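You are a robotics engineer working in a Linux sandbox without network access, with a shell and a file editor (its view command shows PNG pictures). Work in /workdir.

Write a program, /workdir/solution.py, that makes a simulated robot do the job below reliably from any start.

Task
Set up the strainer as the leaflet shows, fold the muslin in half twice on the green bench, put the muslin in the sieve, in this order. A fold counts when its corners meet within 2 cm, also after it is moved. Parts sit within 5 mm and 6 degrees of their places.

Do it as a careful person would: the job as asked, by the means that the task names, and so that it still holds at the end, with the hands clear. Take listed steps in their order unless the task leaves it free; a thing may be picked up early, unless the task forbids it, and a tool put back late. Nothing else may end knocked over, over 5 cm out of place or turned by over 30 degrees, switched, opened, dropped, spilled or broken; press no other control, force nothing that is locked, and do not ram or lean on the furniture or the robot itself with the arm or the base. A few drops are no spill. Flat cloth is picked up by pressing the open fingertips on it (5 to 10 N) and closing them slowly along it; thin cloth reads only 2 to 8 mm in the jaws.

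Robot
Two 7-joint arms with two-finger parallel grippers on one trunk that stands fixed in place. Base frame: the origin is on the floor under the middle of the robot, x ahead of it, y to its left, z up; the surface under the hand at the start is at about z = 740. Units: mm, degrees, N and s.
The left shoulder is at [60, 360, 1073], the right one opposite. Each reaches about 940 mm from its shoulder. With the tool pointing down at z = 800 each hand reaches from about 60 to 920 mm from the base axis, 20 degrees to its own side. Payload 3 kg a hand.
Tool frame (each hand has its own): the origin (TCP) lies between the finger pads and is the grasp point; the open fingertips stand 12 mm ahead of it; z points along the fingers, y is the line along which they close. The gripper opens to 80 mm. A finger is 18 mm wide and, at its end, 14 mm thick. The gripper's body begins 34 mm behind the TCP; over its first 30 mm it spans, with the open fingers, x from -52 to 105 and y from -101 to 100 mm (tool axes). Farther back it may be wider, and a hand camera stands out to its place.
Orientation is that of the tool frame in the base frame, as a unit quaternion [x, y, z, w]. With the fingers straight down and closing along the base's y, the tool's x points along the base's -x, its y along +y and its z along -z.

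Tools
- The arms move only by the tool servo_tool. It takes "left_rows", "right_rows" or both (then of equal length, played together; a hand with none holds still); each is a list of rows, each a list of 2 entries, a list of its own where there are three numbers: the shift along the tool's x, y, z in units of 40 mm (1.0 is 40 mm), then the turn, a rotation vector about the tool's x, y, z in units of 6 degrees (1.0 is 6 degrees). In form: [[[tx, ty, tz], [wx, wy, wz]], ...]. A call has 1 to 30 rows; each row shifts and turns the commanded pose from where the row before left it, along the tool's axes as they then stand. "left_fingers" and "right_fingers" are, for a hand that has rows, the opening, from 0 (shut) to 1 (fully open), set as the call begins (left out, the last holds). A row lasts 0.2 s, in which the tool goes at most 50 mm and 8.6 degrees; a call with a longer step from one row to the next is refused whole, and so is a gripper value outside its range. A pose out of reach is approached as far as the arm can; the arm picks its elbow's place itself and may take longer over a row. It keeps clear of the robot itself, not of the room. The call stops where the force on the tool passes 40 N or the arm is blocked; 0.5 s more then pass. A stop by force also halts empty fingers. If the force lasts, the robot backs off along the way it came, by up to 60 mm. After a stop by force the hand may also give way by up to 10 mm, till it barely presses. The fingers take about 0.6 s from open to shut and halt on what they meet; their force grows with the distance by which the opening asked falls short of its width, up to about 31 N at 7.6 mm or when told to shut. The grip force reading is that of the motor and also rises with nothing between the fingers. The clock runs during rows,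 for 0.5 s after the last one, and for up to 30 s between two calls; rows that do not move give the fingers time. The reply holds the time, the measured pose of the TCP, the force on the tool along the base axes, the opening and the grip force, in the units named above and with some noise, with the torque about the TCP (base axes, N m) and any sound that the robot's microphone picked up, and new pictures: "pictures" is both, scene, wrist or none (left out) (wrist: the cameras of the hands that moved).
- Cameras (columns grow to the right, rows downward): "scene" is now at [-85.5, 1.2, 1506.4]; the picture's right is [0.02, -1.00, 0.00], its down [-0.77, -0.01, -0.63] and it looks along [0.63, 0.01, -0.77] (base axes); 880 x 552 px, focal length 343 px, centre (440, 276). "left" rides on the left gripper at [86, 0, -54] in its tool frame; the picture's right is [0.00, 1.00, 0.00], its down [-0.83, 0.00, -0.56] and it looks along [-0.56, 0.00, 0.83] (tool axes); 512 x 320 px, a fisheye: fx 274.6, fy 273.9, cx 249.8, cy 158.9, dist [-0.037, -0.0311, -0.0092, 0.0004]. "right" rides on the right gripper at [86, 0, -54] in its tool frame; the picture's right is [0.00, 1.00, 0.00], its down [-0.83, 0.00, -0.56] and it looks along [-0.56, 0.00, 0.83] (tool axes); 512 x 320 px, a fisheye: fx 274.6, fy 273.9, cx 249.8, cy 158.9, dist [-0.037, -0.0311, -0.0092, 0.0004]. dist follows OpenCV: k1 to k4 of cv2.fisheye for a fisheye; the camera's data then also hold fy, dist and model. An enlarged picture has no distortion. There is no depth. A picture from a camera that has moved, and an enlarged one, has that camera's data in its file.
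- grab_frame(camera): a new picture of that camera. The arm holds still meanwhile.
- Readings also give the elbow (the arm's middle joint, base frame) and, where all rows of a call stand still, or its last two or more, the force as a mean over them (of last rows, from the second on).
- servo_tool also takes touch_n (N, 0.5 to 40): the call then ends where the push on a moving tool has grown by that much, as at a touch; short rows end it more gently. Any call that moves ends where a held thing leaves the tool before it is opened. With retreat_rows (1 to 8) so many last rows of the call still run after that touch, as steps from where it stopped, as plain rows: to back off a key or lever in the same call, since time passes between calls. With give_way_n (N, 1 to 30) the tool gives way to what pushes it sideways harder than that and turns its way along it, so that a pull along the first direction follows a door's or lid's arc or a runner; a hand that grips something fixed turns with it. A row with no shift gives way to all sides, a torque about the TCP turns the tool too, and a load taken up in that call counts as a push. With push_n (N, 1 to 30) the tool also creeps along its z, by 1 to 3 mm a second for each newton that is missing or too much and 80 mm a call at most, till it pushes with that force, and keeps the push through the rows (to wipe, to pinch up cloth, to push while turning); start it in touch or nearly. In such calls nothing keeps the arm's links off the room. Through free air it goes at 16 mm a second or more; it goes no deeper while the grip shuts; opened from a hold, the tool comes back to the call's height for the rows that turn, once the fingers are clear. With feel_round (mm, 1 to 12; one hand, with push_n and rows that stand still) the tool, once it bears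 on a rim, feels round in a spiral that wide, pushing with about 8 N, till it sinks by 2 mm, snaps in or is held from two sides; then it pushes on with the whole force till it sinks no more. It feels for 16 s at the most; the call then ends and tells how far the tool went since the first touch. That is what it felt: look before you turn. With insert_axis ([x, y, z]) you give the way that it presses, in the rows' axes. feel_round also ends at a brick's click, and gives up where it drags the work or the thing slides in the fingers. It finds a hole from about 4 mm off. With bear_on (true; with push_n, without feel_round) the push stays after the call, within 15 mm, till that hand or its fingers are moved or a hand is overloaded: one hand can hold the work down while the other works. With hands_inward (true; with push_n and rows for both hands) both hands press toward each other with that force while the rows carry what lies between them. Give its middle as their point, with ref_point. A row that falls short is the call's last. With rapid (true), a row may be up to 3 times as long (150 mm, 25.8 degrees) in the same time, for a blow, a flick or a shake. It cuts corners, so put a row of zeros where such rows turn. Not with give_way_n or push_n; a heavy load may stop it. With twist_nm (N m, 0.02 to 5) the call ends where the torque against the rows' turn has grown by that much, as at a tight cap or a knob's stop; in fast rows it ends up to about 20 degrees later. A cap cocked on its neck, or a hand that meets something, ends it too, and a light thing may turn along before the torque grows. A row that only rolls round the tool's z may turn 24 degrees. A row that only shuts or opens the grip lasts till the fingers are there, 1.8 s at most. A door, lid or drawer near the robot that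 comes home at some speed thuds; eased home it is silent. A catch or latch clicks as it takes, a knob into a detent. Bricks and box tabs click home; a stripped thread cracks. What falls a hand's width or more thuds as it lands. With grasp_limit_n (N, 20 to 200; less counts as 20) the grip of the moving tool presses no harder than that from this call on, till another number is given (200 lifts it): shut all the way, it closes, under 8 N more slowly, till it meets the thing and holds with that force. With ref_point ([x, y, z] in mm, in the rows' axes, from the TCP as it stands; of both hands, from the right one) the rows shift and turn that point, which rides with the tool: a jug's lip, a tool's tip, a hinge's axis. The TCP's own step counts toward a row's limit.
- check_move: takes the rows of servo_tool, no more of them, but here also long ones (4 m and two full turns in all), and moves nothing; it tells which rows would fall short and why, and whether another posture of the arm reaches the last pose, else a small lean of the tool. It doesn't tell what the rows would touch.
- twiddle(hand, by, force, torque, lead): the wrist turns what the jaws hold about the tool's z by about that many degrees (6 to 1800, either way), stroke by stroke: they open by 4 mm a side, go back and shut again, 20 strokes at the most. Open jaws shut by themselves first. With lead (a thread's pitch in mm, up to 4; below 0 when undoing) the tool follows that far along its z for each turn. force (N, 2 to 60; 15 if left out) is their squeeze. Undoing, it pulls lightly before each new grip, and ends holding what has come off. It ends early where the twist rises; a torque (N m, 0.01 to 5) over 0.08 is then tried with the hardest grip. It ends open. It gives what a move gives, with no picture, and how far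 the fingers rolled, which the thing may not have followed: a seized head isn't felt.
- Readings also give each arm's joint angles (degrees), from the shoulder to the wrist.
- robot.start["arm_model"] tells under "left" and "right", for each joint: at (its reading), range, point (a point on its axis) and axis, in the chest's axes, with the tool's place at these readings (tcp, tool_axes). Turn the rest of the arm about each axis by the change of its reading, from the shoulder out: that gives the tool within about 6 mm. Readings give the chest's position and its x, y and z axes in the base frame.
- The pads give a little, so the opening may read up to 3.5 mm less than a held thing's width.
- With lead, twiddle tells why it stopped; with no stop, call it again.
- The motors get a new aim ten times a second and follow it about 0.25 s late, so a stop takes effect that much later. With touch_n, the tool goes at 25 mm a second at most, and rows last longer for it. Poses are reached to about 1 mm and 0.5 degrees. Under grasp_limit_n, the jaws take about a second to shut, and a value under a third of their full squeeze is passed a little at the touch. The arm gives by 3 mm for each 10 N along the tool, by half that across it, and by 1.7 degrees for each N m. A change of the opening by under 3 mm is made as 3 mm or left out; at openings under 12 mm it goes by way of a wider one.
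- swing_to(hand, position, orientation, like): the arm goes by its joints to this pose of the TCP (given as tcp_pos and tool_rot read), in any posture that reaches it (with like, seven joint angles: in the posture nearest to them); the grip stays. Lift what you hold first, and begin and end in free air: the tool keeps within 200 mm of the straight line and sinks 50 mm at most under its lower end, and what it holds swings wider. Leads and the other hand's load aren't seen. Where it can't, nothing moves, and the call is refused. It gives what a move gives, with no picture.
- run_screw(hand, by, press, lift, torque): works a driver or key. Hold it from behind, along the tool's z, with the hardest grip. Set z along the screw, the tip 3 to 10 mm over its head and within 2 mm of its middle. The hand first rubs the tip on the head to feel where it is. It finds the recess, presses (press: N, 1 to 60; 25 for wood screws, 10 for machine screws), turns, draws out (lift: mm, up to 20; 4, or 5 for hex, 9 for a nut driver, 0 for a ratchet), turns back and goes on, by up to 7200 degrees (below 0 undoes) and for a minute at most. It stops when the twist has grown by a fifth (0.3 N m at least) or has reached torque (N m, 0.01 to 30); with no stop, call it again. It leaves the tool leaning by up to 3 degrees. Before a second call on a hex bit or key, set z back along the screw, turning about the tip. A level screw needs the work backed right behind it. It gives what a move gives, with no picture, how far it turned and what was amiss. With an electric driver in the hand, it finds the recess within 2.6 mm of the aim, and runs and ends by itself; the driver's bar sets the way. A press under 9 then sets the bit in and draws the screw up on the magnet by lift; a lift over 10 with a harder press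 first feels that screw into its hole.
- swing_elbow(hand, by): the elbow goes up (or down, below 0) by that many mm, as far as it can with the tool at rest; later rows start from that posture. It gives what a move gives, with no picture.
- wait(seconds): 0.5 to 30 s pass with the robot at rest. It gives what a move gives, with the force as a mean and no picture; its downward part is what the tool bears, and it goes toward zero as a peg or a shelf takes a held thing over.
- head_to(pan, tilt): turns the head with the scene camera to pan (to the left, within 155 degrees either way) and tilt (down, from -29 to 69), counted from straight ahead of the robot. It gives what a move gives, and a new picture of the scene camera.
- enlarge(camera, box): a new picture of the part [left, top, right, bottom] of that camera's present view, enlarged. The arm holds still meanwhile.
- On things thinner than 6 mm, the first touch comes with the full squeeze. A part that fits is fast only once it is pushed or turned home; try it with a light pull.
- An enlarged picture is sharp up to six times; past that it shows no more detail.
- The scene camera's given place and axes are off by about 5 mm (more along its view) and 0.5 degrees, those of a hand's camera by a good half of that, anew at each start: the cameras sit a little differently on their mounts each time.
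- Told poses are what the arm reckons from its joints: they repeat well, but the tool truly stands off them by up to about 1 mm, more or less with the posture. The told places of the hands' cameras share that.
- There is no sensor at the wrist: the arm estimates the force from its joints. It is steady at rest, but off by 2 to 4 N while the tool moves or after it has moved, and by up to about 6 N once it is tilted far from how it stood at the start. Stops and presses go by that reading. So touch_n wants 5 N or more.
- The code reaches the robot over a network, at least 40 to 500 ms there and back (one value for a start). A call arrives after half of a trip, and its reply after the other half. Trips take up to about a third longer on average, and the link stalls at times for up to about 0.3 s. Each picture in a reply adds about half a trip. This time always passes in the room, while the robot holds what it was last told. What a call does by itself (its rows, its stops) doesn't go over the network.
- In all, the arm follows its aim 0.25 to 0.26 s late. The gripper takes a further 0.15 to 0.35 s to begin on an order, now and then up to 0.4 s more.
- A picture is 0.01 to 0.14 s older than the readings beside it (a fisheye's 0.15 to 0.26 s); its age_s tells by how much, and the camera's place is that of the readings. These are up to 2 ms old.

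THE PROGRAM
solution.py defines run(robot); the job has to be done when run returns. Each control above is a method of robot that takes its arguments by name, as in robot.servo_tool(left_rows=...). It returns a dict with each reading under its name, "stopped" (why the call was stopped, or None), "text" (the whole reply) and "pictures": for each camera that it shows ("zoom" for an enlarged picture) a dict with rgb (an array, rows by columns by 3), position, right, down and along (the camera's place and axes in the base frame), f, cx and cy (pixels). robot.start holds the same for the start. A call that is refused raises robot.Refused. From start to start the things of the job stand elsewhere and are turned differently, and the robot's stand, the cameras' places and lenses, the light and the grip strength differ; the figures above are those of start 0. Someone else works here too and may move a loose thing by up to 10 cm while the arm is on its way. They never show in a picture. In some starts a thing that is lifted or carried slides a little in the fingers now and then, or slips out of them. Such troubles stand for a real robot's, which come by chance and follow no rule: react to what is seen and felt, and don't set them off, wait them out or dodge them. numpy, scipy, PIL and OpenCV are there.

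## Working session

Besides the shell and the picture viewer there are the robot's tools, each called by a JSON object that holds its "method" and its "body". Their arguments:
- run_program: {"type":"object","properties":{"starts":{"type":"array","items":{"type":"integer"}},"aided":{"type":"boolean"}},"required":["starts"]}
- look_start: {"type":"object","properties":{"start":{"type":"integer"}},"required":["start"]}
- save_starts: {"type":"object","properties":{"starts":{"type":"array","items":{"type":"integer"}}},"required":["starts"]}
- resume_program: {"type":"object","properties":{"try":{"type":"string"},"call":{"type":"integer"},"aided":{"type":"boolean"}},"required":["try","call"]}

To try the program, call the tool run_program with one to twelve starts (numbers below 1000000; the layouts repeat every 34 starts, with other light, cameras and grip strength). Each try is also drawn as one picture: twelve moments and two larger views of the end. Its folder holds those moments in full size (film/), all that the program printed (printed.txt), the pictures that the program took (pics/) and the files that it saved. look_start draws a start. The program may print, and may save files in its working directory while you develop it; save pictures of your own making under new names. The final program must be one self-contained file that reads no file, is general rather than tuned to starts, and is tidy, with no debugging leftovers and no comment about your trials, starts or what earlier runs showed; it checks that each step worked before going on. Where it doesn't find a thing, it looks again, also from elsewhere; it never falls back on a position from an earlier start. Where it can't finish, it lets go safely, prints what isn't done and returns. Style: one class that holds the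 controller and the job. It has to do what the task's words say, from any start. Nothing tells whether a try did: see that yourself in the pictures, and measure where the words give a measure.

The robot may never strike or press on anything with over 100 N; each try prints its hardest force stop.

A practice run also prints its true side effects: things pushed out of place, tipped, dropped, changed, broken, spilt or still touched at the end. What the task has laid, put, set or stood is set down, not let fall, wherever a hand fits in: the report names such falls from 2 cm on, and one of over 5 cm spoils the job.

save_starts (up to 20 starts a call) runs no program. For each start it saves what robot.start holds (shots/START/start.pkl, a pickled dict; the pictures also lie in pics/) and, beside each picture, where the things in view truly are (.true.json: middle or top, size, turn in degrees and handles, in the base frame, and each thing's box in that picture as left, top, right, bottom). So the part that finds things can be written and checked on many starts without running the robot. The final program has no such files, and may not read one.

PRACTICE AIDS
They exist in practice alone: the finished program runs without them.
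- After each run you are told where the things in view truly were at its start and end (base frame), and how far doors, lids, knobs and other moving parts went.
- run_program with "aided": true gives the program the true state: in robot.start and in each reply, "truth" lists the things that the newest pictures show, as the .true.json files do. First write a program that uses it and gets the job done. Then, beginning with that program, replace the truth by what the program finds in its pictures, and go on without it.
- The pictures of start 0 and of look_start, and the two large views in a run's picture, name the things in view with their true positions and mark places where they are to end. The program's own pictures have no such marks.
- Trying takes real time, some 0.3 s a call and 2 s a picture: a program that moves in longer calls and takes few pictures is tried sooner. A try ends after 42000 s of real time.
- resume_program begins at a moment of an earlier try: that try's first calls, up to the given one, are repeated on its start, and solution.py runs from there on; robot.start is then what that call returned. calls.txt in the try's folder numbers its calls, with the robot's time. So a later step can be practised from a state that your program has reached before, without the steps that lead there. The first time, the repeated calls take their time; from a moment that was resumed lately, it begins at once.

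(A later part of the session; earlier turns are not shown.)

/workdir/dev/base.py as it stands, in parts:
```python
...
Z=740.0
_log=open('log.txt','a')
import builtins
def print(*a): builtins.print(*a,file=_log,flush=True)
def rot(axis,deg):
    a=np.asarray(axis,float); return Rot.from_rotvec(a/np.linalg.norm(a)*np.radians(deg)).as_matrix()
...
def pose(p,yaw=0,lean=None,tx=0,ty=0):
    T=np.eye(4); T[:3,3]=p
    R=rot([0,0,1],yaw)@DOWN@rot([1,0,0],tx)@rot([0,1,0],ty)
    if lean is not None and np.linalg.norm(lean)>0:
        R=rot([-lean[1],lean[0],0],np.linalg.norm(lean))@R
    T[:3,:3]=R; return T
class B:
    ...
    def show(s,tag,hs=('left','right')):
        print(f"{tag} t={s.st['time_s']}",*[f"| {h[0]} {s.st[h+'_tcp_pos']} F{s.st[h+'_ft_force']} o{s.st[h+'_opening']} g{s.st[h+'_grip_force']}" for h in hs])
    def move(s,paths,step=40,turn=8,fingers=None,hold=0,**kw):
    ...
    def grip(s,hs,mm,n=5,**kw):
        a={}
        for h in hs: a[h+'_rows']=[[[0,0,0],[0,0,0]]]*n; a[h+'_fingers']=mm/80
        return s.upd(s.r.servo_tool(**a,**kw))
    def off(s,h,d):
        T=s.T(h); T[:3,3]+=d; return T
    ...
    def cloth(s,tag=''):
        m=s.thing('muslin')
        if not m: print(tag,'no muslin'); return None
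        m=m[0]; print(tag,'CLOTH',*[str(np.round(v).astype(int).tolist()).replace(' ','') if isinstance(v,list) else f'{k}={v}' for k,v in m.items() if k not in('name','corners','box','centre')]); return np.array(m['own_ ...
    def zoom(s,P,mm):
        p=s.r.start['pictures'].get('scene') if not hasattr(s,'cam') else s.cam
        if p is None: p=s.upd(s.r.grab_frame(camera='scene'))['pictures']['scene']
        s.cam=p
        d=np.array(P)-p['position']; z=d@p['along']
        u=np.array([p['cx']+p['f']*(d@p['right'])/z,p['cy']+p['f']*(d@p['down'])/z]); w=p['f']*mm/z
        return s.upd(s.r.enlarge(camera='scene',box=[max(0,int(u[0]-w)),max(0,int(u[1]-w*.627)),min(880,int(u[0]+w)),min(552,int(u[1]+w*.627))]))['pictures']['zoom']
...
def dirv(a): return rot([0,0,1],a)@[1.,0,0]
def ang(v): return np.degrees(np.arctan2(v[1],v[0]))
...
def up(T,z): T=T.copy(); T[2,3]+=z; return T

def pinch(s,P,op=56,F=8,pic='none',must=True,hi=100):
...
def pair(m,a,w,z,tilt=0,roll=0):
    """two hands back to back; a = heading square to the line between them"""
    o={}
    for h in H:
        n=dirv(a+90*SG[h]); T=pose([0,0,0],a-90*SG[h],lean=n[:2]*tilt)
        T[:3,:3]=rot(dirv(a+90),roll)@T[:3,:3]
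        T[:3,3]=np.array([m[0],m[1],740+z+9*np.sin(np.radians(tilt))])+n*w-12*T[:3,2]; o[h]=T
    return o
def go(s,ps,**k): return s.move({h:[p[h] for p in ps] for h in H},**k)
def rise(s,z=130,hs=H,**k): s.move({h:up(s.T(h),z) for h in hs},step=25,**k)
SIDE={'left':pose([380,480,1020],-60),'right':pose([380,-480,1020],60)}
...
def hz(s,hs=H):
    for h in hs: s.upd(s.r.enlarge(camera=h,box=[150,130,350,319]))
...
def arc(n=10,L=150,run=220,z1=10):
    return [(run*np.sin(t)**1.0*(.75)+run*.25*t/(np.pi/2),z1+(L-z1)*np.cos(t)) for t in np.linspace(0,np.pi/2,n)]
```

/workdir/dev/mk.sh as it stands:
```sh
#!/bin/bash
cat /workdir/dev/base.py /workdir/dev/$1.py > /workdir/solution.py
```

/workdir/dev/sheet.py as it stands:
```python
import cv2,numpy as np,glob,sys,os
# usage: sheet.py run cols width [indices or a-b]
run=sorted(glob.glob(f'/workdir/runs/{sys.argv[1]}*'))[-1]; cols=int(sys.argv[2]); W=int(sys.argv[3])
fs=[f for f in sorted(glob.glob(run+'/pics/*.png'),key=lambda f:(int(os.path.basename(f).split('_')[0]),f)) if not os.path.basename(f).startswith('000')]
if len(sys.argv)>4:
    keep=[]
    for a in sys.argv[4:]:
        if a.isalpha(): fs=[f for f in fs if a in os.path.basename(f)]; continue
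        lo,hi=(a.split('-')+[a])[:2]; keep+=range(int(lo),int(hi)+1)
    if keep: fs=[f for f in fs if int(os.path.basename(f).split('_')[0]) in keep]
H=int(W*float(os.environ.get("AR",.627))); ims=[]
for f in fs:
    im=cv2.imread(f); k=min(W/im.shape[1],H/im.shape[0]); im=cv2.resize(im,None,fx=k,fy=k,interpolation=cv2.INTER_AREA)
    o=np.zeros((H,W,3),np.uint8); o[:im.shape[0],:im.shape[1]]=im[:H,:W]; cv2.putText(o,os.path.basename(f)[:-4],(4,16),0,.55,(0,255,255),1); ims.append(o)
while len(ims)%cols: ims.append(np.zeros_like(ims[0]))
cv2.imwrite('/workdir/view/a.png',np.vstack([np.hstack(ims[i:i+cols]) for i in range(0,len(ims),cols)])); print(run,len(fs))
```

View /workdir/shots/8/pics/000_scene.png

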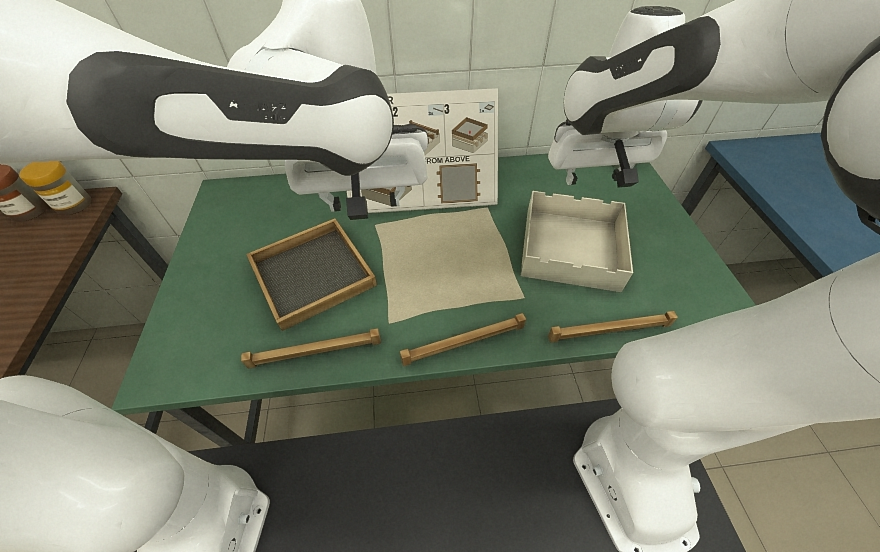

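```bash
cd /workdir && cat > dev/e12.py <<'E'
def run(robot):
    s=B(robot); c=s.cloth('start')
    e=c.mean(0); a=ang(c[0]+c[3]-c[1]-c[2]); m=e+dirv(a+90)*80; w=52; t=12
    go(s,[pair(m,a,140,130,t)],fingers=78)
    P=pair(m,a,w,0,t)
    pinch(s,P,78); s.cloth('pinched')
    h='right'; s.grip([h],26,n=3); s.move({h:up(P[h],30)}); s.cloth('let go'); pinch(s,{h:P[h]},78,hi=30,pic='wrist'); hz(s); s.cloth('pinched')
    b=0; d=dirv(b); q=np.array([720,0,0])
    go(s,[pair(m,a,w-2,150,t)],step=15,pictures='wrist'); s.zoom([600,0,800],260); s.cloth('hang'); s.show(''); w-=2
    go(s,[pair((m+q)/2,(a+b)/2,w,150,t),pair(q,b,w,150,t)],step=15)
    A=[pair(q-d*x,b,w,z,t,roll=-15*x/220) for x,z in arc(L=135)]
    go(s,A[:5],step=15); s.zoom([600,0,800],260); s.cloth('lay')
    go(s,A[5:],step=15,pictures='wrist'); s.cloth('laid')
    go(s,[pair(q-d*220,b,w,10,t,roll=-15)]*4+[pair(q-d*300,b,w,16,t,roll=-15)],fingers=60,step=10,pictures='wrist'); rise(s); s.move(SIDE); s.zoom([560,0,740],180); c=s.cloth('fold2')
E
dev/mk.sh e12
```

```text
(no output)
```

{"method": "resume_program", "body": {"try": "019_start10", "call": 84, "aided": true}}

```text
start 10: the program ran to its end; ended at 266 s after 28 calls; force stops 0; side effects: none; picture: runs/026_start10/film.png
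truly, at the start (base frame, mm): straining tub middle [751.0, -448.0, 777.0], turned 117.0 degrees; wooden bearer middle [489.0, 422.0, 759.0], turned 81.0 degrees; wooden bearer middle [438.0, -5.0, 759.0], turned -91.0 degrees; wooden bearer middle [517.0, -384.0, 759.0], turned 81.0 degrees; sieve middle [687.0, 338.0, 758.0], turned 10.0 degrees; muslin middle [667.0, 3.0, 750.0], its own corners [[517.0, 98.0, 741.0], [574.0, -137.0, 741.0], [784.0, -94.0, 741.0], [759.0, 152.0, 741.0]], 57% lying open; green bench top [770.0, 0.0, 740.0], turned -90.0 degrees; sieve top [687.0, 338.0, 744.0], turned 10.0 degrees
truly, at the end (base frame, mm): straining tub middle [751.0, -448.0, 777.0], turned 117.0 degrees; wooden bearer middle [688.0, -479.0, 819.0], turned 118.0 degrees; wooden bearer middle [752.0, -447.0, 819.0], turned -63.0 degrees; wooden bearer middle [817.0, -414.0, 819.0], turned 117.0 degrees; sieve middle [773.0, 363.0, 758.0], turned 10.0 degrees; muslin middle [539.0, -7.0, 743.0], its own corners [[615.0, -86.0, 741.0], [607.0, -85.0, 741.0], [573.0, -118.0, 741.0], [597.0, -86.0, 743.0]], 30% lying open; green bench top [770.0, 0.0, 740.0], turned -90.0 degrees; sieve top [773.0, 363.0, 744.0], turned 10.0 degrees
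```

```bash
cd /workdir && cat $(ls -d runs/* | tail -1)/log.txt; python3 dev/sheet.py "" 4 360 116-999
```

```text
start CLOTH top_z=760.0 [[758,54,741],[513,-154,741],[509,-159,742],[755,50,741]] lies_open=0.54
pinched 78 t=227.2 | l [548.2, 48.7, 755.5] F[0.6, -0.3, 8.3] o3.5 g16.9 | r [616.7, -31.7, 756.7] F[-0.2, 0.5, 8.4] o13.8 g42.6
pinched CLOTH top_z=771.0 [[732,42,741],[529,-128,741],[531,-134,742],[721,34,742]] lies_open=0.43
let go CLOTH top_z=772.0 [[734,53,741],[518,-128,741],[519,-135,742],[723,44,742]] lies_open=0.45
pinched 78 t=241.0 | r [616.2, -30.8, 756.6] F[-2.1, 1.7, 9.0] o3.0 g42.1
pinched CLOTH top_z=784.0 [[722,20,741],[552,-125,741],[590,-122,741],[706,6,741]] lies_open=0.4
hang CLOTH top_z=928.0 [[640,-41,763],[636,-49,769],[644,-80,799],[642,-43,786]] lies_open=0.1
 t=244.7 | l [547.9, 48.8, 899.3] F[0.2, -0.3, -0.8] o3.2 g15.8 | r [616.7, -32.7, 898.9] F[-0.2, -0.5, -1.0] o3.0 g41.5
lay CLOTH top_z=888.0 [[629,-79,741],[620,-79,741],[592,-107,752],[611,-79,749]] lies_open=0.12
laid CLOTH top_z=792.0 [[613,-87,741],[604,-86,741],[569,-118,741],[594,-87,743]] lies_open=0.25
fold2 CLOTH top_z=763.0 [[615,-86,741],[607,-85,741],[573,-118,741],[597,-86,743]] lies_open=0.3
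/workdir/runs/026_start10 13
```

View /workdir/view/a.png

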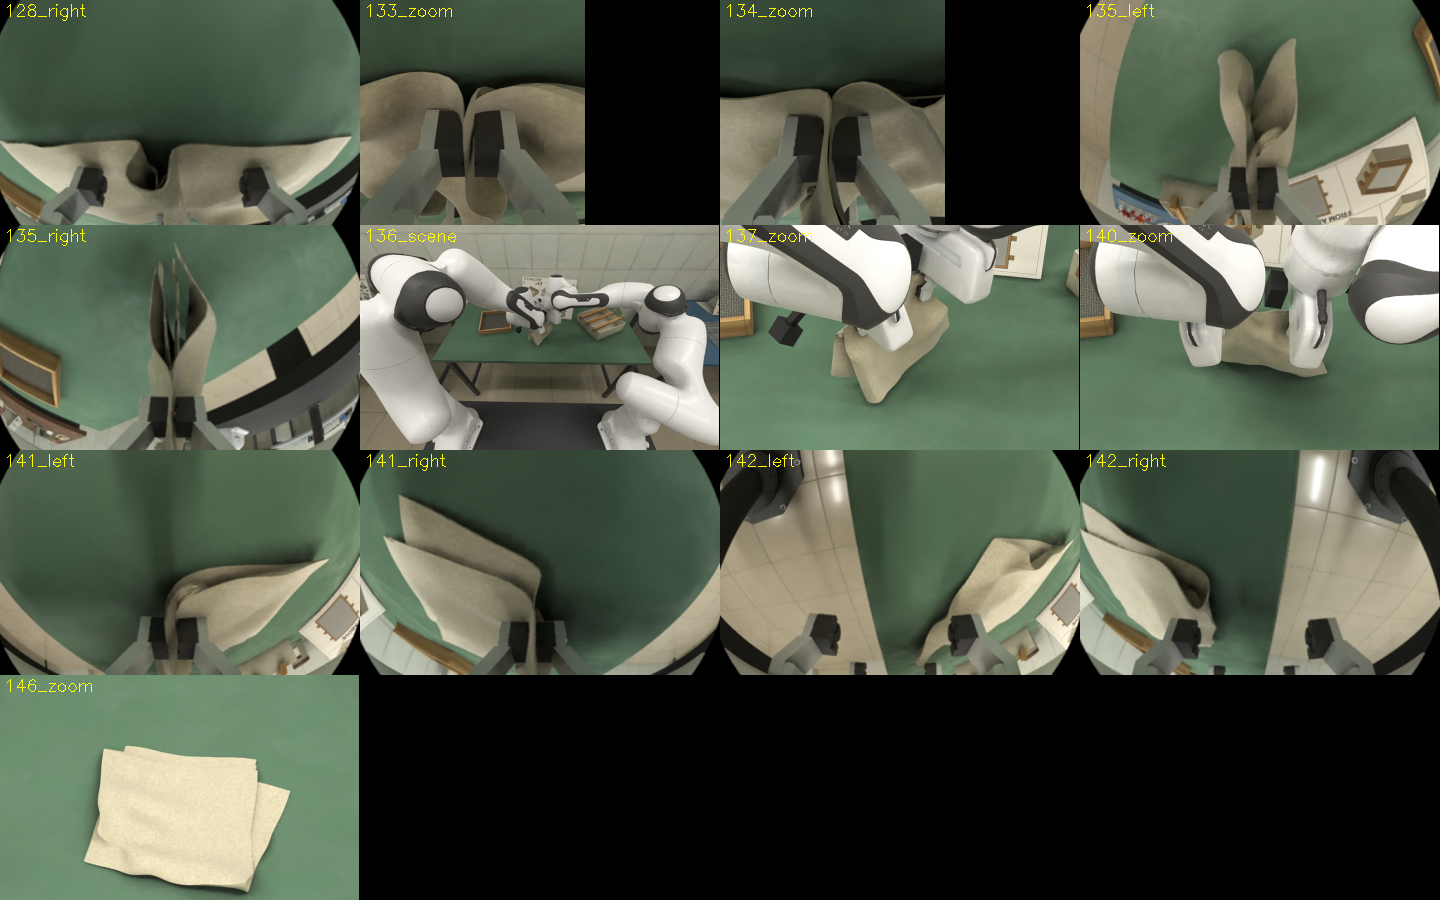

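```bash
cd /workdir && cat > dev/kin.py <<'E'
class Arm:
    def __init__(s,m,chest=(0,0,1073)):
        s.at=np.array(m['at']); s.rng=np.array(m['range']); s.pt=np.array(m['point'])+chest; s.ax=np.array(m['axis']); s.ax/=np.linalg.norm(s.ax,axis=1)[:,None]
        s.T0=np.eye(4); s.T0[:3,:3]=np.array(m['tool_axes']).T; s.T0[:3,3]=np.array(m['tcp'])+chest
    def fk(s,q):
        T=np.eye(4); P=[];A=[]
        for i in range(7):
            P.append(T[:3,:3]@s.pt[i]+T[:3,3]); A.append(T[:3,:3]@s.ax[i])
            R=cv2.Rodrigues(s.ax[i]*np.radians(q[i]-s.at[i]))[0]; M=np.eye(4); M[:3,:3]=R; M[:3,3]=s.pt[i]-R@s.pt[i]; T=T@M
        return T@s.T0,np.array(P),np.array(A)
    def ik(s,G,q,it=60,like=None):
        q=np.array(q,float); like=q.copy() if like is None else np.array(like,float)
        for k in range(it):
            T,P,A=s.fk(q); e=np.r_[(G[:3,3]-T[:3,3])/300,Rot.from_matrix(G[:3,:3]@T[:3,:3].T).as_rotvec()]
            if np.linalg.norm(e)<1e-3 and k>8: return q
            J=np.vstack([np.cross(A,T[:3,3]-P).T/300,A.T]); Ji=J.T@np.linalg.inv(J@J.T+1e-3*np.eye(6))
            m=25; push=np.radians(np.clip(s.rng[:,0]+m-q,0,None)-np.clip(q-s.rng[:,1]+m,0,None)+.1*(like-q))*.5
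            d=Ji@e+((np.eye(7)-Ji@J)@push if k<it-15 else 0); d*=min(1,.4/np.abs(d).max()); q=np.clip(q+np.degrees(d),*s.rng.T)
        return None
E
cat > dev/t1.py <<'E'
exec(open('/workdir/dev/base.py').read().replace("_log=open('log.txt','a')","import sys;_log=sys.stdout")); exec(open('/workdir/dev/kin.py').read())
st=pickle.load(open('/workdir/shots/8/start.pkl','rb')); A={h:Arm(st['arm_model'][h]) for h in H}
rng=np.random.default_rng(0)
for x in (270,370,470):
  for rho in (35,50):
    for h in H:
      for flip in (0,1):
        G=pair([x,0],0,58,0,14,-rho)[h]
        if flip: G[:3,:3]=G[:3,:3]@rot([0,0,1],180)
        sol=[]
        for k in range(25):
            q=A[h].ik(G,rng.uniform(*A[h].rng.T))
            if q is not None:
                T,P,_=A[h].fk(q); sol.append((min((q-A[h].rng[:,0]).min(),(A[h].rng[:,1]-q).min()),q,P[3],P[4]))
        sol=[v for v in sol if v[2][2]>950]; sol.sort(key=lambda v:-v[0])
        print(x,rho,h,flip,len(sol),*[np.round(v).astype(int) for v in (sol[0] if sol else [])])
E
python3 dev/t1.py
```

```text
270 35 left 0 10 19 [  55   20    4  154 -138   34  100] [ 162  205 1342] [217  95 969]
270 35 left 1 17 22 [  83   22  -20  152 -141   27  -69] [ 112  176 1338] [211  80 970]
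270 35 right 0 8 17 [-12 -82 129 153 139  30 -95] [-240 -231 1065] [  75 -103  868]
270 35 right 1 10 20 [-15 -79 129 152 140  28  80] [-232 -215 1083] [ 75 -96 870]
270 50 left 0 9 11 [ -17   63   58  163 -151   92   61] [ 369  380 1177] [165 152 931]
270 50 left 1 10 19 [ -70  -30  145  154 -128   37  -66] [  29  141 1313] [152  76 946]
270 50 right 0 7 15 [-147  -27 -149  158 -131   63   92] [ 209 -212 1323] [ 163 -108  947]
270 50 right 1 12 18 [  91   25  -19  156 -128   45  -73] [  83 -156 1327] [157 -86 947]
370 35 left 0 6 22 [ -17   41   52  149 -142   46   63] [ 314  372 1277] [318 150 953]
370 35 left 1 9 21 [ -25   48   57  150 -143   51 -124] [ 329  408 1252] [315 158 949]
370 35 right 0 11 19 [ -37  -80  123  146  144   34 -121] [-154 -114 1083] [180 -67 882]
370 35 right 1 15 22 [ -17   41   52  149 -142   46 -116] [ 313 -368 1280] [ 318 -149  954]
370 50 left 0 8 10 [ -22   53   56  154 -154   73   59] [ 347  402 1224] [264 155 930]
370 50 left 1 9 20 [  31   27   19  150 -144   52  -90] [ 230  229 1319] [264 111 946]
370 50 right 0 12 13 [  75   28  -20  148 -143   41  106] [ 142 -158 1316] [257 -87 947]
370 50 right 1 11 20 [  36   26   14  150 -144   51  -88] [ 220 -220 1321] [ 263 -109  947]
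470 35 left 0 10 19 [ 134  -79 -116  140 -145   59   21] [ 334  535 1100] [386 191 918]
470 35 left 1 13 21 [122  78 -60 135 142  35  45] [ -45   52 1100] [289  50 894]
470 35 right 0 15 21 [  -8   39   38  134 -143   31   62] [ 314 -346 1278] [ 417 -151  953]
470 35 right 1 7 22 [ -35   62   59  138 -142   48 -144] [ 344 -474 1186] [ 400 -180  932]
470 50 left 0 11 12 [  20   32   18  138 -152   44   84] [ 271  257 1300] [365 120 945]
470 50 left 1 6 2 [-161  -32 -162  138 -152   45  -96] [ 272  258 1300] [365 120 944]
470 50 right 0 7 12 [   0   37   35  139 -152   50   73] [ 305 -313 1284] [ 366 -135  939]
470 50 right 1 10 12 [  13   33   24  139 -152   46 -100] [ 283 -276 1296] [ 366 -125  943]
```

```bash
cd /workdir && cat >> dev/base.py <<'E'
def spose(lp,op,rho,yaw=90):
    T=pose([0,0,0],yaw,lean=np.array([-rho,0.])); r=np.radians(rho); c=np.array([-np.cos(r),0,-np.sin(r)])
    T[:3,3]=np.array(lp)-12*T[:3,2]-op/2*c; return T
def scoop(s,h,E,y,rho=45,yaw=90,pic=True):
    P=lambda x,z,op:spose([E+x,y,740+z],op,rho,yaw)
    s.move({h:[spose([E+40,y-60,900],56,10,yaw),P(-45,60,56)]},fingers=56); s.show('above',[h]); print(s.st[h+'_joint angles'])
    s.move({h:[P(-45,-26,56),P(-4,-26,56)]},step=15); s.show('under',[h]); print(s.st[h+'_joint angles'])
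    if pic: hz(s,[h])
    s.move({h:P(-4,0,56)},step=6)
    if pic: hz(s,[h])
    for op in (44,32,20): s.move({h:P(-4,1,op)},fingers=op,hold=1)
    s.move({h:P(-2,4,0)},fingers=0,hold=4); s.show('scooped',[h])
    if pic: hz(s,[h])
E
cat > dev/e15.py <<'E'
def run(robot):
    s=B(robot); c=s.cloth('start'); E=420
    l,r=(c[2]+c[3])/2,(c[1]+c[0])/2; m=(l+r)/2; a=ang(l-r)-90; w=140
    go(s,[pair(m,-30,200,200),pair(m,a,w,110)])
    pinch(s,pair(m,a,w,0),56); s.cloth('pinched')
    b=-90; d=dirv(b); q=np.array([E-24+161,-100,0])
    go(s,[pair(m,a,w,165),pair(q,b,w,165)],step=20)
    go(s,[pair(q-d*x,b,w,z,0,roll=-15*x/220) for x,z in arc(L=148,run=200)],step=15); s.cloth('laid')
    go(s,[pair(q-d*200,b,w,10,0,roll=-15)]*4+[pair(q-d*260,b,w,16,0,roll=-15)],fingers=40,step=10)
    rise(s); go(s,[pair(m,-30,200,200)]); s.move(SIDE); s.zoom([560,0,740],260); c=s.cloth('fold1')
    h='right'; y=c[:2,1].mean()+76
    scoop(s,h,E,y); s.zoom([450,0,740],300)
    x1=c[2:,0].mean(); y1=c[2:,1].mean()+76
    F=[spose([E+(x1-20-E)*(1-np.cos(t))/2,y+(y1-y)*t/np.pi,744+125*np.sin(t)+8*t/np.pi],0,45-60*t/np.pi) for t in np.linspace(0,np.pi,13)[1:]]
    s.move({h:F[:6]},step=15,pictures='wrist'); s.zoom([560,0,740],260); s.cloth('top')
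    s.move({h:F[6:10]},step=15,pictures='wrist'); s.cloth('desc')
    s.move({h:F[10:]},step=15,pictures='wrist'); s.cloth('down')
    s.grip([h],40,pictures='wrist'); rise(s,hs=[h]); s.move(SIDE); s.zoom([620,0,740],180); s.cloth('fold2')
E
dev/mk.sh e15
```

```text
(no output)
```

{"method": "resume_program", "body": {"try": "018_start10", "call": 66, "aided": true}}

```text
start 10: the program crashed; ended at 220 s after 17 calls; force stops 1, the hardest at 40 N; side effects: none; picture: runs/027_start10/film.png
truly, at the start (base frame, mm): straining tub middle [751.0, -448.0, 777.0], turned 117.0 degrees; wooden bearer middle [489.0, 422.0, 759.0], turned 81.0 degrees; wooden bearer middle [438.0, -5.0, 759.0], turned -91.0 degrees; wooden bearer middle [517.0, -384.0, 759.0], turned 81.0 degrees; sieve middle [687.0, 338.0, 758.0], turned 10.0 degrees; muslin middle [667.0, 3.0, 750.0], its own corners [[517.0, 98.0, 741.0], [574.0, -137.0, 741.0], [784.0, -94.0, 741.0], [759.0, 152.0, 741.0]], 57% lying open; green bench top [770.0, 0.0, 740.0], turned -90.0 degrees; sieve top [687.0, 338.0, 744.0], turned 10.0 degrees
truly, at the end (base frame, mm): straining tub middle [751.0, -448.0, 777.0], turned 117.0 degrees; wooden bearer middle [688.0, -479.0, 819.0], turned 118.0 degrees; wooden bearer middle [752.0, -447.0, 819.0], turned -63.0 degrees; wooden bearer middle [817.0, -414.0, 819.0], turned 117.0 degrees; sieve middle [778.0, 377.0, 758.0], turned 8.0 degrees; muslin middle [563.0, 40.0, 742.0], its own corners [[396.0, -33.0, 741.0], [399.0, -35.0, 741.0], [718.0, -38.0, 746.0], [716.0, -34.0, 741.0]], 53% lying open; green bench top [770.0, 0.0, 740.0], turned -90.0 degrees; sieve top [778.0, 377.0, 744.0], turned 8.0 degrees
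Traceback (most recent call last):
  File "solution.py", line 153, in run
    scoop(s,h,E,y); s.zoom([450,0,740],300)
    ~~~~~^^^^^^^^^
  File "solution.py", line 135, in scoop
    s.move({h:[P(-45,-26,56),P(-4,-26,56)]},step=15); s.show('under',[h]); print(s.st[h+'_joint angles'])
    ~~~~~~^^^^^^^^^^^^^^^^^^^^^^^^^^^^^^^^^^^^^^^^^^
  File "solution.py", line 56, in move
    r=s.upd(s.r.servo_tool(**args))
  File "solution.py", line 22, in upd
    if r.get('stopped') and 'asked' not in r['stopped']: raise SystemError('stop')
                                                         ^^^^^^^^^^^^^^^^^^^^^^^^^
SystemError: stop
```

```bash
cd /workdir && cat $(ls -d runs/* | tail -1)/log.txt; python3 dev/sheet.py "" 4 360 92-999
```

```text
start CLOTH top_z=745.0 [[453,180,741],[455,-139,741],[774,-138,745],[772,183,741]] lies_open=1.0
pinched 56 t=189.6 | l [755.1, 21.6, 753.4] F[-0.7, 0.6, 7.1] o2.1 g23.5 | r [473.9, 20.9, 752.4] F[-1.0, -0.4, 10.0] o2.1 g41.9
pinched CLOTH top_z=761.0 [[453,158,741],[455,-113,741],[777,-115,745],[775,156,741]] lies_open=0.89
laid CLOTH top_z=767.0 [[396,-33,741],[399,-36,741],[718,-38,746],[716,-34,741]] lies_open=0.51
fold1 CLOTH top_z=761.0 [[396,-33,741],[399,-35,741],[718,-38,746],[716,-34,741]] lies_open=0.53
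above t=216.8 | r [387.8, 41.8, 828.9] F[-0.6, 2.3, 0.0] o55.9 g0.1
[108.5, 32.6, -53.4, 135.5, -81.8, 14.9, 53.8]
STOP stopped in row 9 (right hand): the force on the tool passed its limit at 40 N (the readings are from after the stop); the commanded pose is now the me
/workdir/runs/027_start10 3
```

View /workdir/view/a.png

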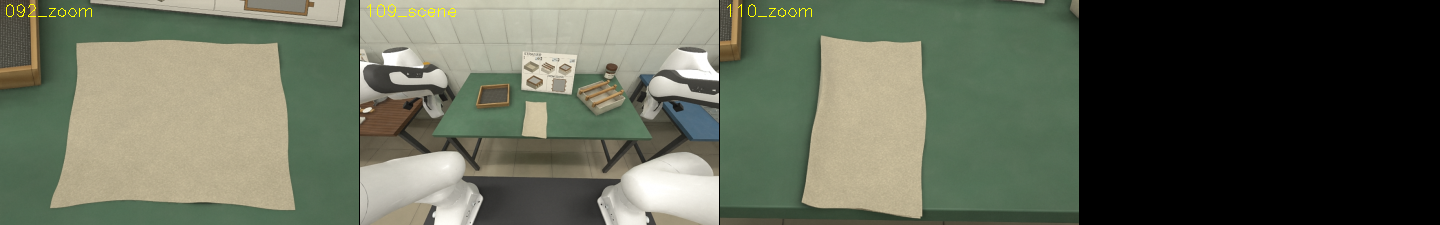

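```bash
cd /workdir && cat runs/027_start10/pics/110_zoom.json; tail -5 runs/027_start10/calls.txt; python3 - <<'E'
import json,cv2,numpy as np
c=json.load(open('runs/027_start10/pics/110_zoom.json')); im=cv2.imread('runs/027_start10/pics/110_zoom.png')
g=im[:,700:720,1].mean(1)
for v in range(490,552,3):
    d=np.array(c['along'])+np.array(c['right'])*(710-c['cx'])/c['f']+np.array(c['down'])*(v-c['cy'])/c['f']; p=np.array(c['position'])
    print(v,round(g[v]),np.round(p+d*(740-p[2])/d[2])[0],end=' | ')
cv2.imwrite('view/a.png',cv2.resize(im[400:,150:600],None,fx=2,fy=2))
E
```

```text
{"position": [-83.1, 2.1, 1509.7], "right": [0.0264, -0.9997, 0.0], "down": [-0.7469, -0.0197, -0.6647], "along": [0.6644, 0.0176, -0.7471], "f": 1697.3, "cx": 410.7, "cy": 224.7, "age_s": 0.027}79 211.6 s servo_tool
80 211.9 s grab_frame
81 212.3 s enlarge
82 216.8 s servo_tool
83 219.6 s servo_tool
490 109 416.0 | 493 110 415.0 | 496 109 413.0 | 499 108 411.0 | 502 108 409.0 | 505 109 407.0 | 508 109 405.0 | 511 108 403.0 | 514 113 402.0 | 517 95 400.0 | 520 68 398.0 | 523 68 396.0 | 526 69 394.0 | 529 68 392.0 | 532 68 391.0 | 535 68 389.0 | 538 68 387.0 | 541 68 385.0 | 544 64 383.0 | 547 80 382.0 | 550 80 380.0 | 
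```

View /workdir/view/a.png

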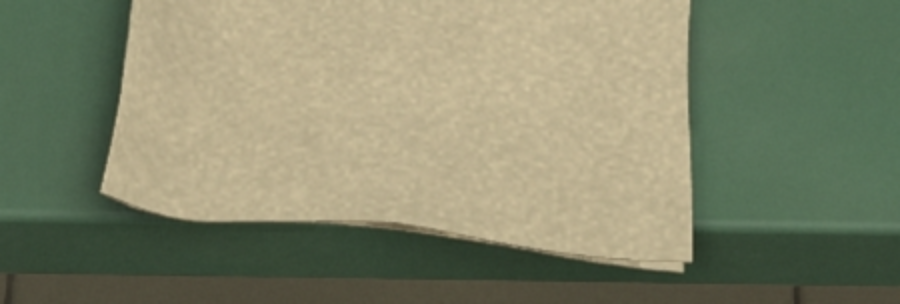

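```bash
cd /workdir && python3 - <<'E'
t=open('dev/e15.py').read()
t=t.replace("E=420\n","""E=420; h='right'
    s.move({h:[pose([370,-200,850],0),pose([370,-200,738],0),pose([385,-200,738],0)]},fingers=0); s.move({h:pose([425,-200,738],0)},step=3,touch_n=5); s.show('edge',[h]); E=s.st['right_tcp_pos'][0]+9
    s.move({h:[pose([370,-200,738],0),pose([370,-200,900],0)]})
""").replace("E-24+161,-100","E-32+161,-130")
open('dev/e15.py','w').write(t)
E
dev/mk.sh e15
```

```text
(no output)
```

{"method": "resume_program", "body": {"try": "018_start10", "call": 66, "aided": true}}

```text
start 10: the program ran to its end; ended at 258 s after 37 calls; force stops 0; side effects: none; picture: runs/028_start10/film.png
truly, at the start (base frame, mm): straining tub middle [751.0, -448.0, 777.0], turned 117.0 degrees; wooden bearer middle [489.0, 422.0, 759.0], turned 81.0 degrees; wooden bearer middle [438.0, -5.0, 759.0], turned -91.0 degrees; wooden bearer middle [517.0, -384.0, 759.0], turned 81.0 degrees; sieve middle [687.0, 338.0, 758.0], turned 10.0 degrees; muslin middle [667.0, 3.0, 750.0], its own corners [[517.0, 98.0, 741.0], [574.0, -137.0, 741.0], [784.0, -94.0, 741.0], [759.0, 152.0, 741.0]], 57% lying open; green bench top [770.0, 0.0, 740.0], turned -90.0 degrees; sieve top [687.0, 338.0, 744.0], turned 10.0 degrees
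truly, at the end (base frame, mm): straining tub middle [751.0, -448.0, 777.0], turned 117.0 degrees; wooden bearer middle [688.0, -479.0, 819.0], turned 118.0 degrees; wooden bearer middle [752.0, -447.0, 819.0], turned -63.0 degrees; wooden bearer middle [817.0, -414.0, 819.0], turned 117.0 degrees; sieve middle [773.0, 363.0, 758.0], turned 10.0 degrees; muslin middle [633.0, 12.0, 745.0], its own corners [[722.0, -59.0, 742.0], [724.0, -61.0, 741.0], [697.0, -67.0, 742.0], [694.0, -63.0, 741.0]], 27% lying open; green bench top [770.0, 0.0, 740.0], turned -90.0 degrees; sieve top [773.0, 363.0, 744.0], turned 10.0 degrees
```

```bash
cd /workdir && cat $(ls -d runs/* | tail -1)/log.txt; python3 dev/sheet.py "" 4 360 93-999
```

```text
start CLOTH top_z=745.0 [[453,180,741],[455,-139,741],[774,-138,745],[772,183,741]] lies_open=1.0
STOP stopped in row 7 (right hand): the force on the tool changed by as much as was asked; the commanded pose now lies on the row's line, as far along as t
edge t=179.4 | r [400.5, -199.8, 738.5] F[-2.1, 0.5, -0.5] o0.0 g32.5
pinched 56 t=197.4 | l [754.9, 21.8, 753.6] F[0.1, 0.0, 8.7] o2.1 g41.9 | r [474.5, 20.9, 752.3] F[-0.4, 0.0, 8.9] o2.1 g42.1
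pinched CLOTH top_z=761.0 [[452,157,741],[456,-113,741],[778,-115,744],[775,158,741]] lies_open=0.89
laid CLOTH top_z=768.0 [[386,-61,722],[384,-63,728],[700,-66,744],[697,-63,741]] lies_open=0.49
fold1 CLOTH top_z=761.0 [[387,-61,721],[385,-63,728],[700,-66,745],[697,-63,741]] lies_open=0.53
above t=224.7 | r [375.1, 12.5, 827.5] F[-1.3, 2.1, -0.2] o55.9 g0.1
[92.8, 21.6, -37.3, 140.0, -95.5, 25.2, 60.1]
under t=227.2 | r [416.5, 14.2, 741.5] F[-3.1, 1.7, -0.5] o55.9 g0.0
[84.8, 40.4, -33.0, 127.3, -105.3, 18.9, 75.3]
scooped t=235.7 | r [399.0, 13.8, 753.1] F[-1.1, 2.9, 1.4] o2.3 g41.8
top CLOTH top_z=892.0 [[484,-23,878],[488,-30,872],[696,-68,745],[694,-64,741]] lies_open=0.32
desc CLOTH top_z=836.0 [[662,-65,836],[701,-40,801],[697,-68,745],[694,-64,741]] lies_open=0.25
down CLOTH top_z=783.0 [[685,-60,783],[718,-39,741],[697,-67,742],[694,-63,741]] lies_open=0.25
fold2 CLOTH top_z=764.0 [[722,-59,742],[724,-61,741],[697,-67,742],[694,-63,741]] lies_open=0.27
/workdir/runs/028_start10 12
```

View /workdir/view/a.png

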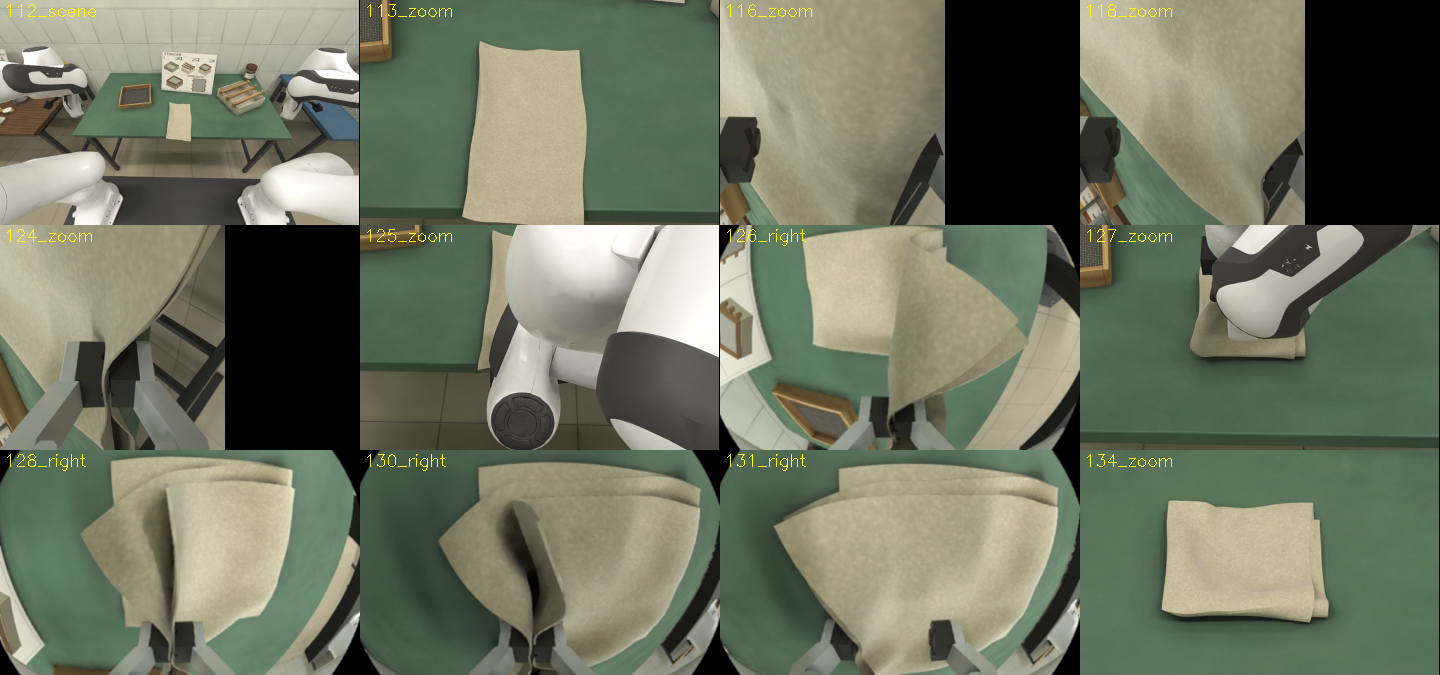

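```bash
cd /workdir && tail -1 runs/028_start10/calls.txt; cat > dev/e16.py <<'E'
def run(robot):
    s=B(robot); c=s.cloth('start'); h='right'
    xs=c[:,0].mean()-152; y=c[:,1].mean()+66
    P=lambda op,z:pose([xs+40-op/2,y,752+z],90)
    s.move({h:[P(64,100),P(64,12)]},fingers=64,pictures='wrist'); s.grip([h],64,n=8,push_n=5); s.show('press',[h]); z=s.T(h)[2,3]-752
    for op in (52,40,28,16,0): s.move({h:P(op,z)},fingers=op,hold=1,pictures='wrist' if op==28 else 'none')
    s.grip([h],0); s.show('gripped',[h]); hz(s,[h]); s.cloth()
    s.move({h:P(0,60)},step=12,pictures='wrist'); s.cloth()
    s.move({h:[P(0,165),pose([720,y,752+165],90)]},step=15,pictures='wrist'); s.zoom([720,0,840],180); s.cloth('hang')
    A=[pose([720-x,y,752+z],90,lean=np.array([-15*x/200,0])) for x,z in arc(L=135,run=200)]
    s.move({h:A[:5]},step=15,pictures='wrist'); s.move({h:A[5:]},step=15,pictures='wrist'); s.cloth('laid')
    s.move({h:[A[-1]]*4+[s.off(h,[-70,0,8])]},fingers=50,step=10); rise(s,hs=[h]); s.move(SIDE); s.zoom([600,0,740],180); s.cloth('end')
E
dev/mk.sh e16
```

```text
103 257.4 s enlarge
```

{"method": "resume_program", "body": {"try": "028_start10", "call": 103, "aided": true}}

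```text
start 10: the program ran to its end; ended at 298 s after 19 calls; force stops 0; side effects: none; picture: runs/029_start10/film.png
truly, at the start (base frame, mm): straining tub middle [751.0, -448.0, 777.0], turned 117.0 degrees; wooden bearer middle [489.0, 422.0, 759.0], turned 81.0 degrees; wooden bearer middle [438.0, -5.0, 759.0], turned -91.0 degrees; wooden bearer middle [517.0, -384.0, 759.0], turned 81.0 degrees; sieve middle [687.0, 338.0, 758.0], turned 10.0 degrees; muslin middle [667.0, 3.0, 750.0], its own corners [[517.0, 98.0, 741.0], [574.0, -137.0, 741.0], [784.0, -94.0, 741.0], [759.0, 152.0, 741.0]], 57% lying open; green bench top [770.0, 0.0, 740.0], turned -90.0 degrees; sieve top [687.0, 338.0, 744.0], turned 10.0 degrees
truly, at the end (base frame, mm): straining tub middle [751.0, -448.0, 777.0], turned 117.0 degrees; wooden bearer middle [688.0, -479.0, 819.0], turned 118.0 degrees; wooden bearer middle [752.0, -447.0, 819.0], turned -63.0 degrees; wooden bearer middle [817.0, -414.0, 819.0], turned 117.0 degrees; sieve middle [773.0, 363.0, 758.0], turned 10.0 degrees; muslin middle [568.0, 7.0, 747.0], its own corners [[617.0, -95.0, 741.0], [648.0, -80.0, 741.0], [653.0, -59.0, 741.0], [619.0, -60.0, 741.0]], 29% lying open; green bench top [770.0, 0.0, 740.0], turned -90.0 degrees; sieve top [773.0, 363.0, 744.0], turned 10.0 degrees
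```

```bash
cd /workdir && cat $(ls -d runs/* | tail -1)/log.txt; python3 dev/sheet.py "" 4 360
```

```text
start CLOTH top_z=764.0 [[722,-59,742],[724,-61,741],[697,-67,742],[694,-63,741]] lies_open=0.27
press t=265.0 | r [565.4, 4.0, 754.6] F[-1.4, 1.7, -0.1] o64.2 g0.0
gripped t=274.9 | r [597.3, 3.7, 757.2] F[1.3, 1.7, 4.4] o2.8 g41.5
 CLOTH top_z=771.0 [[718,-75,743],[738,-62,741],[719,-64,741],[715,-58,741]] lies_open=0.25
 CLOTH top_z=828.0 [[684,-84,743],[703,-72,741],[683,-72,741],[677,-65,741]] lies_open=0.21
hang CLOTH top_z=933.0 [[713,-85,792],[706,-68,767],[714,-56,765],[695,-45,778]] lies_open=0.1
laid CLOTH top_z=779.0 [[631,-93,741],[654,-81,741],[657,-59,741],[620,-60,741]] lies_open=0.26
end CLOTH top_z=777.0 [[617,-95,741],[648,-80,741],[653,-59,741],[619,-60,741]] lies_open=0.29
/workdir/runs/029_start10 11
```

View /workdir/view/a.png

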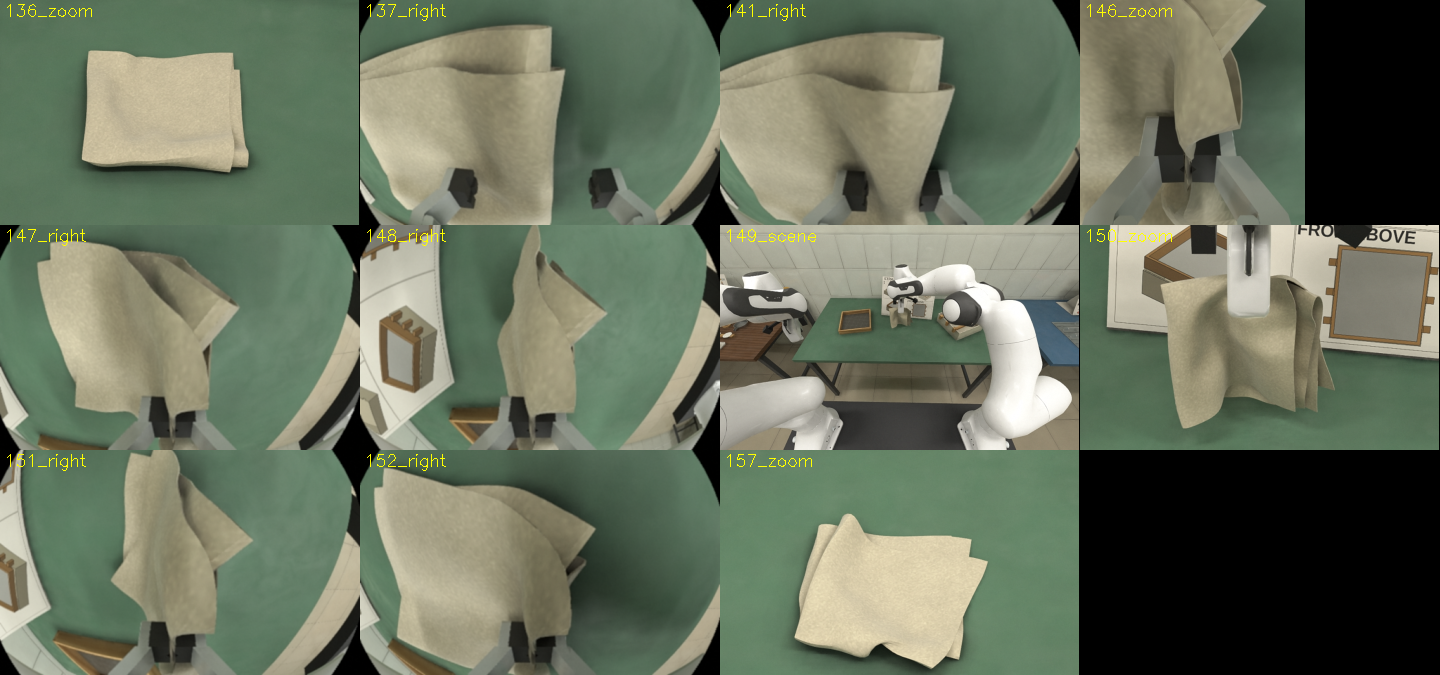

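```bash
cd /workdir && cat > dev/e17.py <<'E'
def run(robot):
    s=B(robot); c=s.cloth('start'); h='left'; E=409.5
    C=np.array([636,10,0.]); R=120
    def P(th,run,z=754):
        cen=C+[-R,0,0]+R*dirv(-th)+dirv(-90-th)*run
        return pose([*(cen+dirv(90-th)*84)[:2],z],-90-th)
    s.move({h:[P(0,-25,850),P(0,-25,765)]},fingers=80); s.move({h:P(0,-25)},pictures='wrist'); s.show('',[h])
    s.move({h:[P(0,0)]+[P(t,0) for t in range(10,50,10)]},step=8,pictures='wrist'); s.cloth()
    s.move({h:[P(t,0) for t in range(50,100,10)]},step=10,pictures='wrist'); c=s.cloth()
    s.move({h:P(90,c[:,0].mean()-E+30)},step=8,pictures='wrist'); c=s.cloth(); s.move({h:[s.off(h,[15,0,0]),s.off(h,[15,0,120])]}); s.move(SIDE); s.zoom([470,-100,740],180); c=s.cloth('pushed')
    h='right'; y=c[:,1].mean()+50
    scoop(s,h,E,y); s.cloth('scooped')
    s.move({h:[spose([E+20,y,800],0,35),spose([E+80,y,870],0,15),spose([E+140,y,910],0,0),spose([720,y,910],0,0)]},step=15,pictures='wrist'); s.zoom([720,y,840],180); s.cloth('hang')
    A=[spose([720-x,y,740+z],0,15*x/170) for x,z in arc(L=150,run=170)]
    s.move({h:A[:5]},step=15,pictures='wrist'); s.move({h:A[5:]},step=15,pictures='wrist'); s.cloth('laid')
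    s.move({h:[A[-1]]*4+[s.off(h,[-20,0,30])]},fingers=60,step=10); rise(s,hs=[h]); s.move(SIDE); s.zoom([600,y,740],180); s.cloth('end')
E
dev/mk.sh e17
```

```text
(no output)
```

{"method": "resume_program", "body": {"try": "028_start10", "call": 103, "aided": true}}

```text
start 10: the program ran to its end; ended at 319 s after 27 calls; force stops 0; side effects: none; picture: runs/030_start10/film.png
truly, at the start (base frame, mm): straining tub middle [751.0, -448.0, 777.0], turned 117.0 degrees; wooden bearer middle [489.0, 422.0, 759.0], turned 81.0 degrees; wooden bearer middle [438.0, -5.0, 759.0], turned -91.0 degrees; wooden bearer middle [517.0, -384.0, 759.0], turned 81.0 degrees; sieve middle [687.0, 338.0, 758.0], turned 10.0 degrees; muslin middle [667.0, 3.0, 750.0], its own corners [[517.0, 98.0, 741.0], [574.0, -137.0, 741.0], [784.0, -94.0, 741.0], [759.0, 152.0, 741.0]], 57% lying open; green bench top [770.0, 0.0, 740.0], turned -90.0 degrees; sieve top [687.0, 338.0, 744.0], turned 10.0 degrees
truly, at the end (base frame, mm): straining tub middle [751.0, -448.0, 777.0], turned 117.0 degrees; wooden bearer middle [688.0, -479.0, 819.0], turned 118.0 degrees; wooden bearer middle [752.0, -447.0, 819.0], turned -63.0 degrees; wooden bearer middle [817.0, -414.0, 819.0], turned 117.0 degrees; sieve middle [773.0, 363.0, 758.0], turned 10.0 degrees; muslin middle [596.0, -118.0, 754.0], its own corners [[477.0, -190.0, 741.0], [479.0, -170.0, 741.0], [606.0, -157.0, 741.0], [614.0, -134.0, 744.0]], 27% lying open; green bench top [770.0, 0.0, 740.0], turned -90.0 degrees; sieve top [773.0, 363.0, 744.0], turned 10.0 degrees
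```

```bash
cd /workdir && cat $(ls -d runs/* | tail -1)/log.txt; python3 dev/sheet.py "" 4 360 137-999
```

```text
start CLOTH top_z=764.0 [[722,-59,742],[724,-61,741],[697,-67,742],[694,-63,741]] lies_open=0.27
 t=263.2 | l [635.4, 118.4, 753.3] F[-0.4, -0.1, 1.9] o80.0 g0.1
 CLOTH top_z=771.0 [[646,-173,742],[647,-175,741],[621,-165,742],[621,-160,741]] lies_open=0.26
 CLOTH top_z=771.0 [[462,-211,742],[460,-213,741],[451,-187,742],[455,-184,741]] lies_open=0.26
 CLOTH top_z=768.0 [[382,-205,719],[396,-204,708],[393,-180,701],[398,-177,702]] lies_open=0.24
pushed CLOTH top_z=765.0 [[386,-205,713],[395,-205,708],[389,-180,703],[396,-177,703]] lies_open=0.25
above t=286.4 | r [376.3, -141.2, 828.5] F[0.4, 3.7, 0.6] o56.1 g0.0
[12.8, 5.9, 26.5, 159.0, -126.2, 36.3, 70.4]
under t=289.0 | r [416.3, -142.3, 742.0] F[-3.0, 2.2, 0.5] o56.1 g0.0
[10.1, 28.1, 23.8, 148.6, -137.3, 47.4, 73.0]
scooped t=296.9 | r [398.5, -141.5, 752.3] F[-1.3, 3.3, 2.7] o2.8 g9.8
scooped CLOTH top_z=769.0 [[389,-199,738],[390,-185,713],[394,-178,703],[405,-178,700]] lies_open=0.22
hang CLOTH top_z=940.0 [[707,-202,919],[700,-192,886],[607,-167,741],[610,-158,744]] lies_open=0.16
laid CLOTH top_z=793.0 [[547,-203,760],[521,-191,741],[606,-156,741],[615,-133,744]] lies_open=0.23
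end CLOTH top_z=788.0 [[477,-190,741],[479,-170,741],[606,-157,741],[614,-134,744]] lies_open=0.27
/workdir/runs/030_start10 15
```

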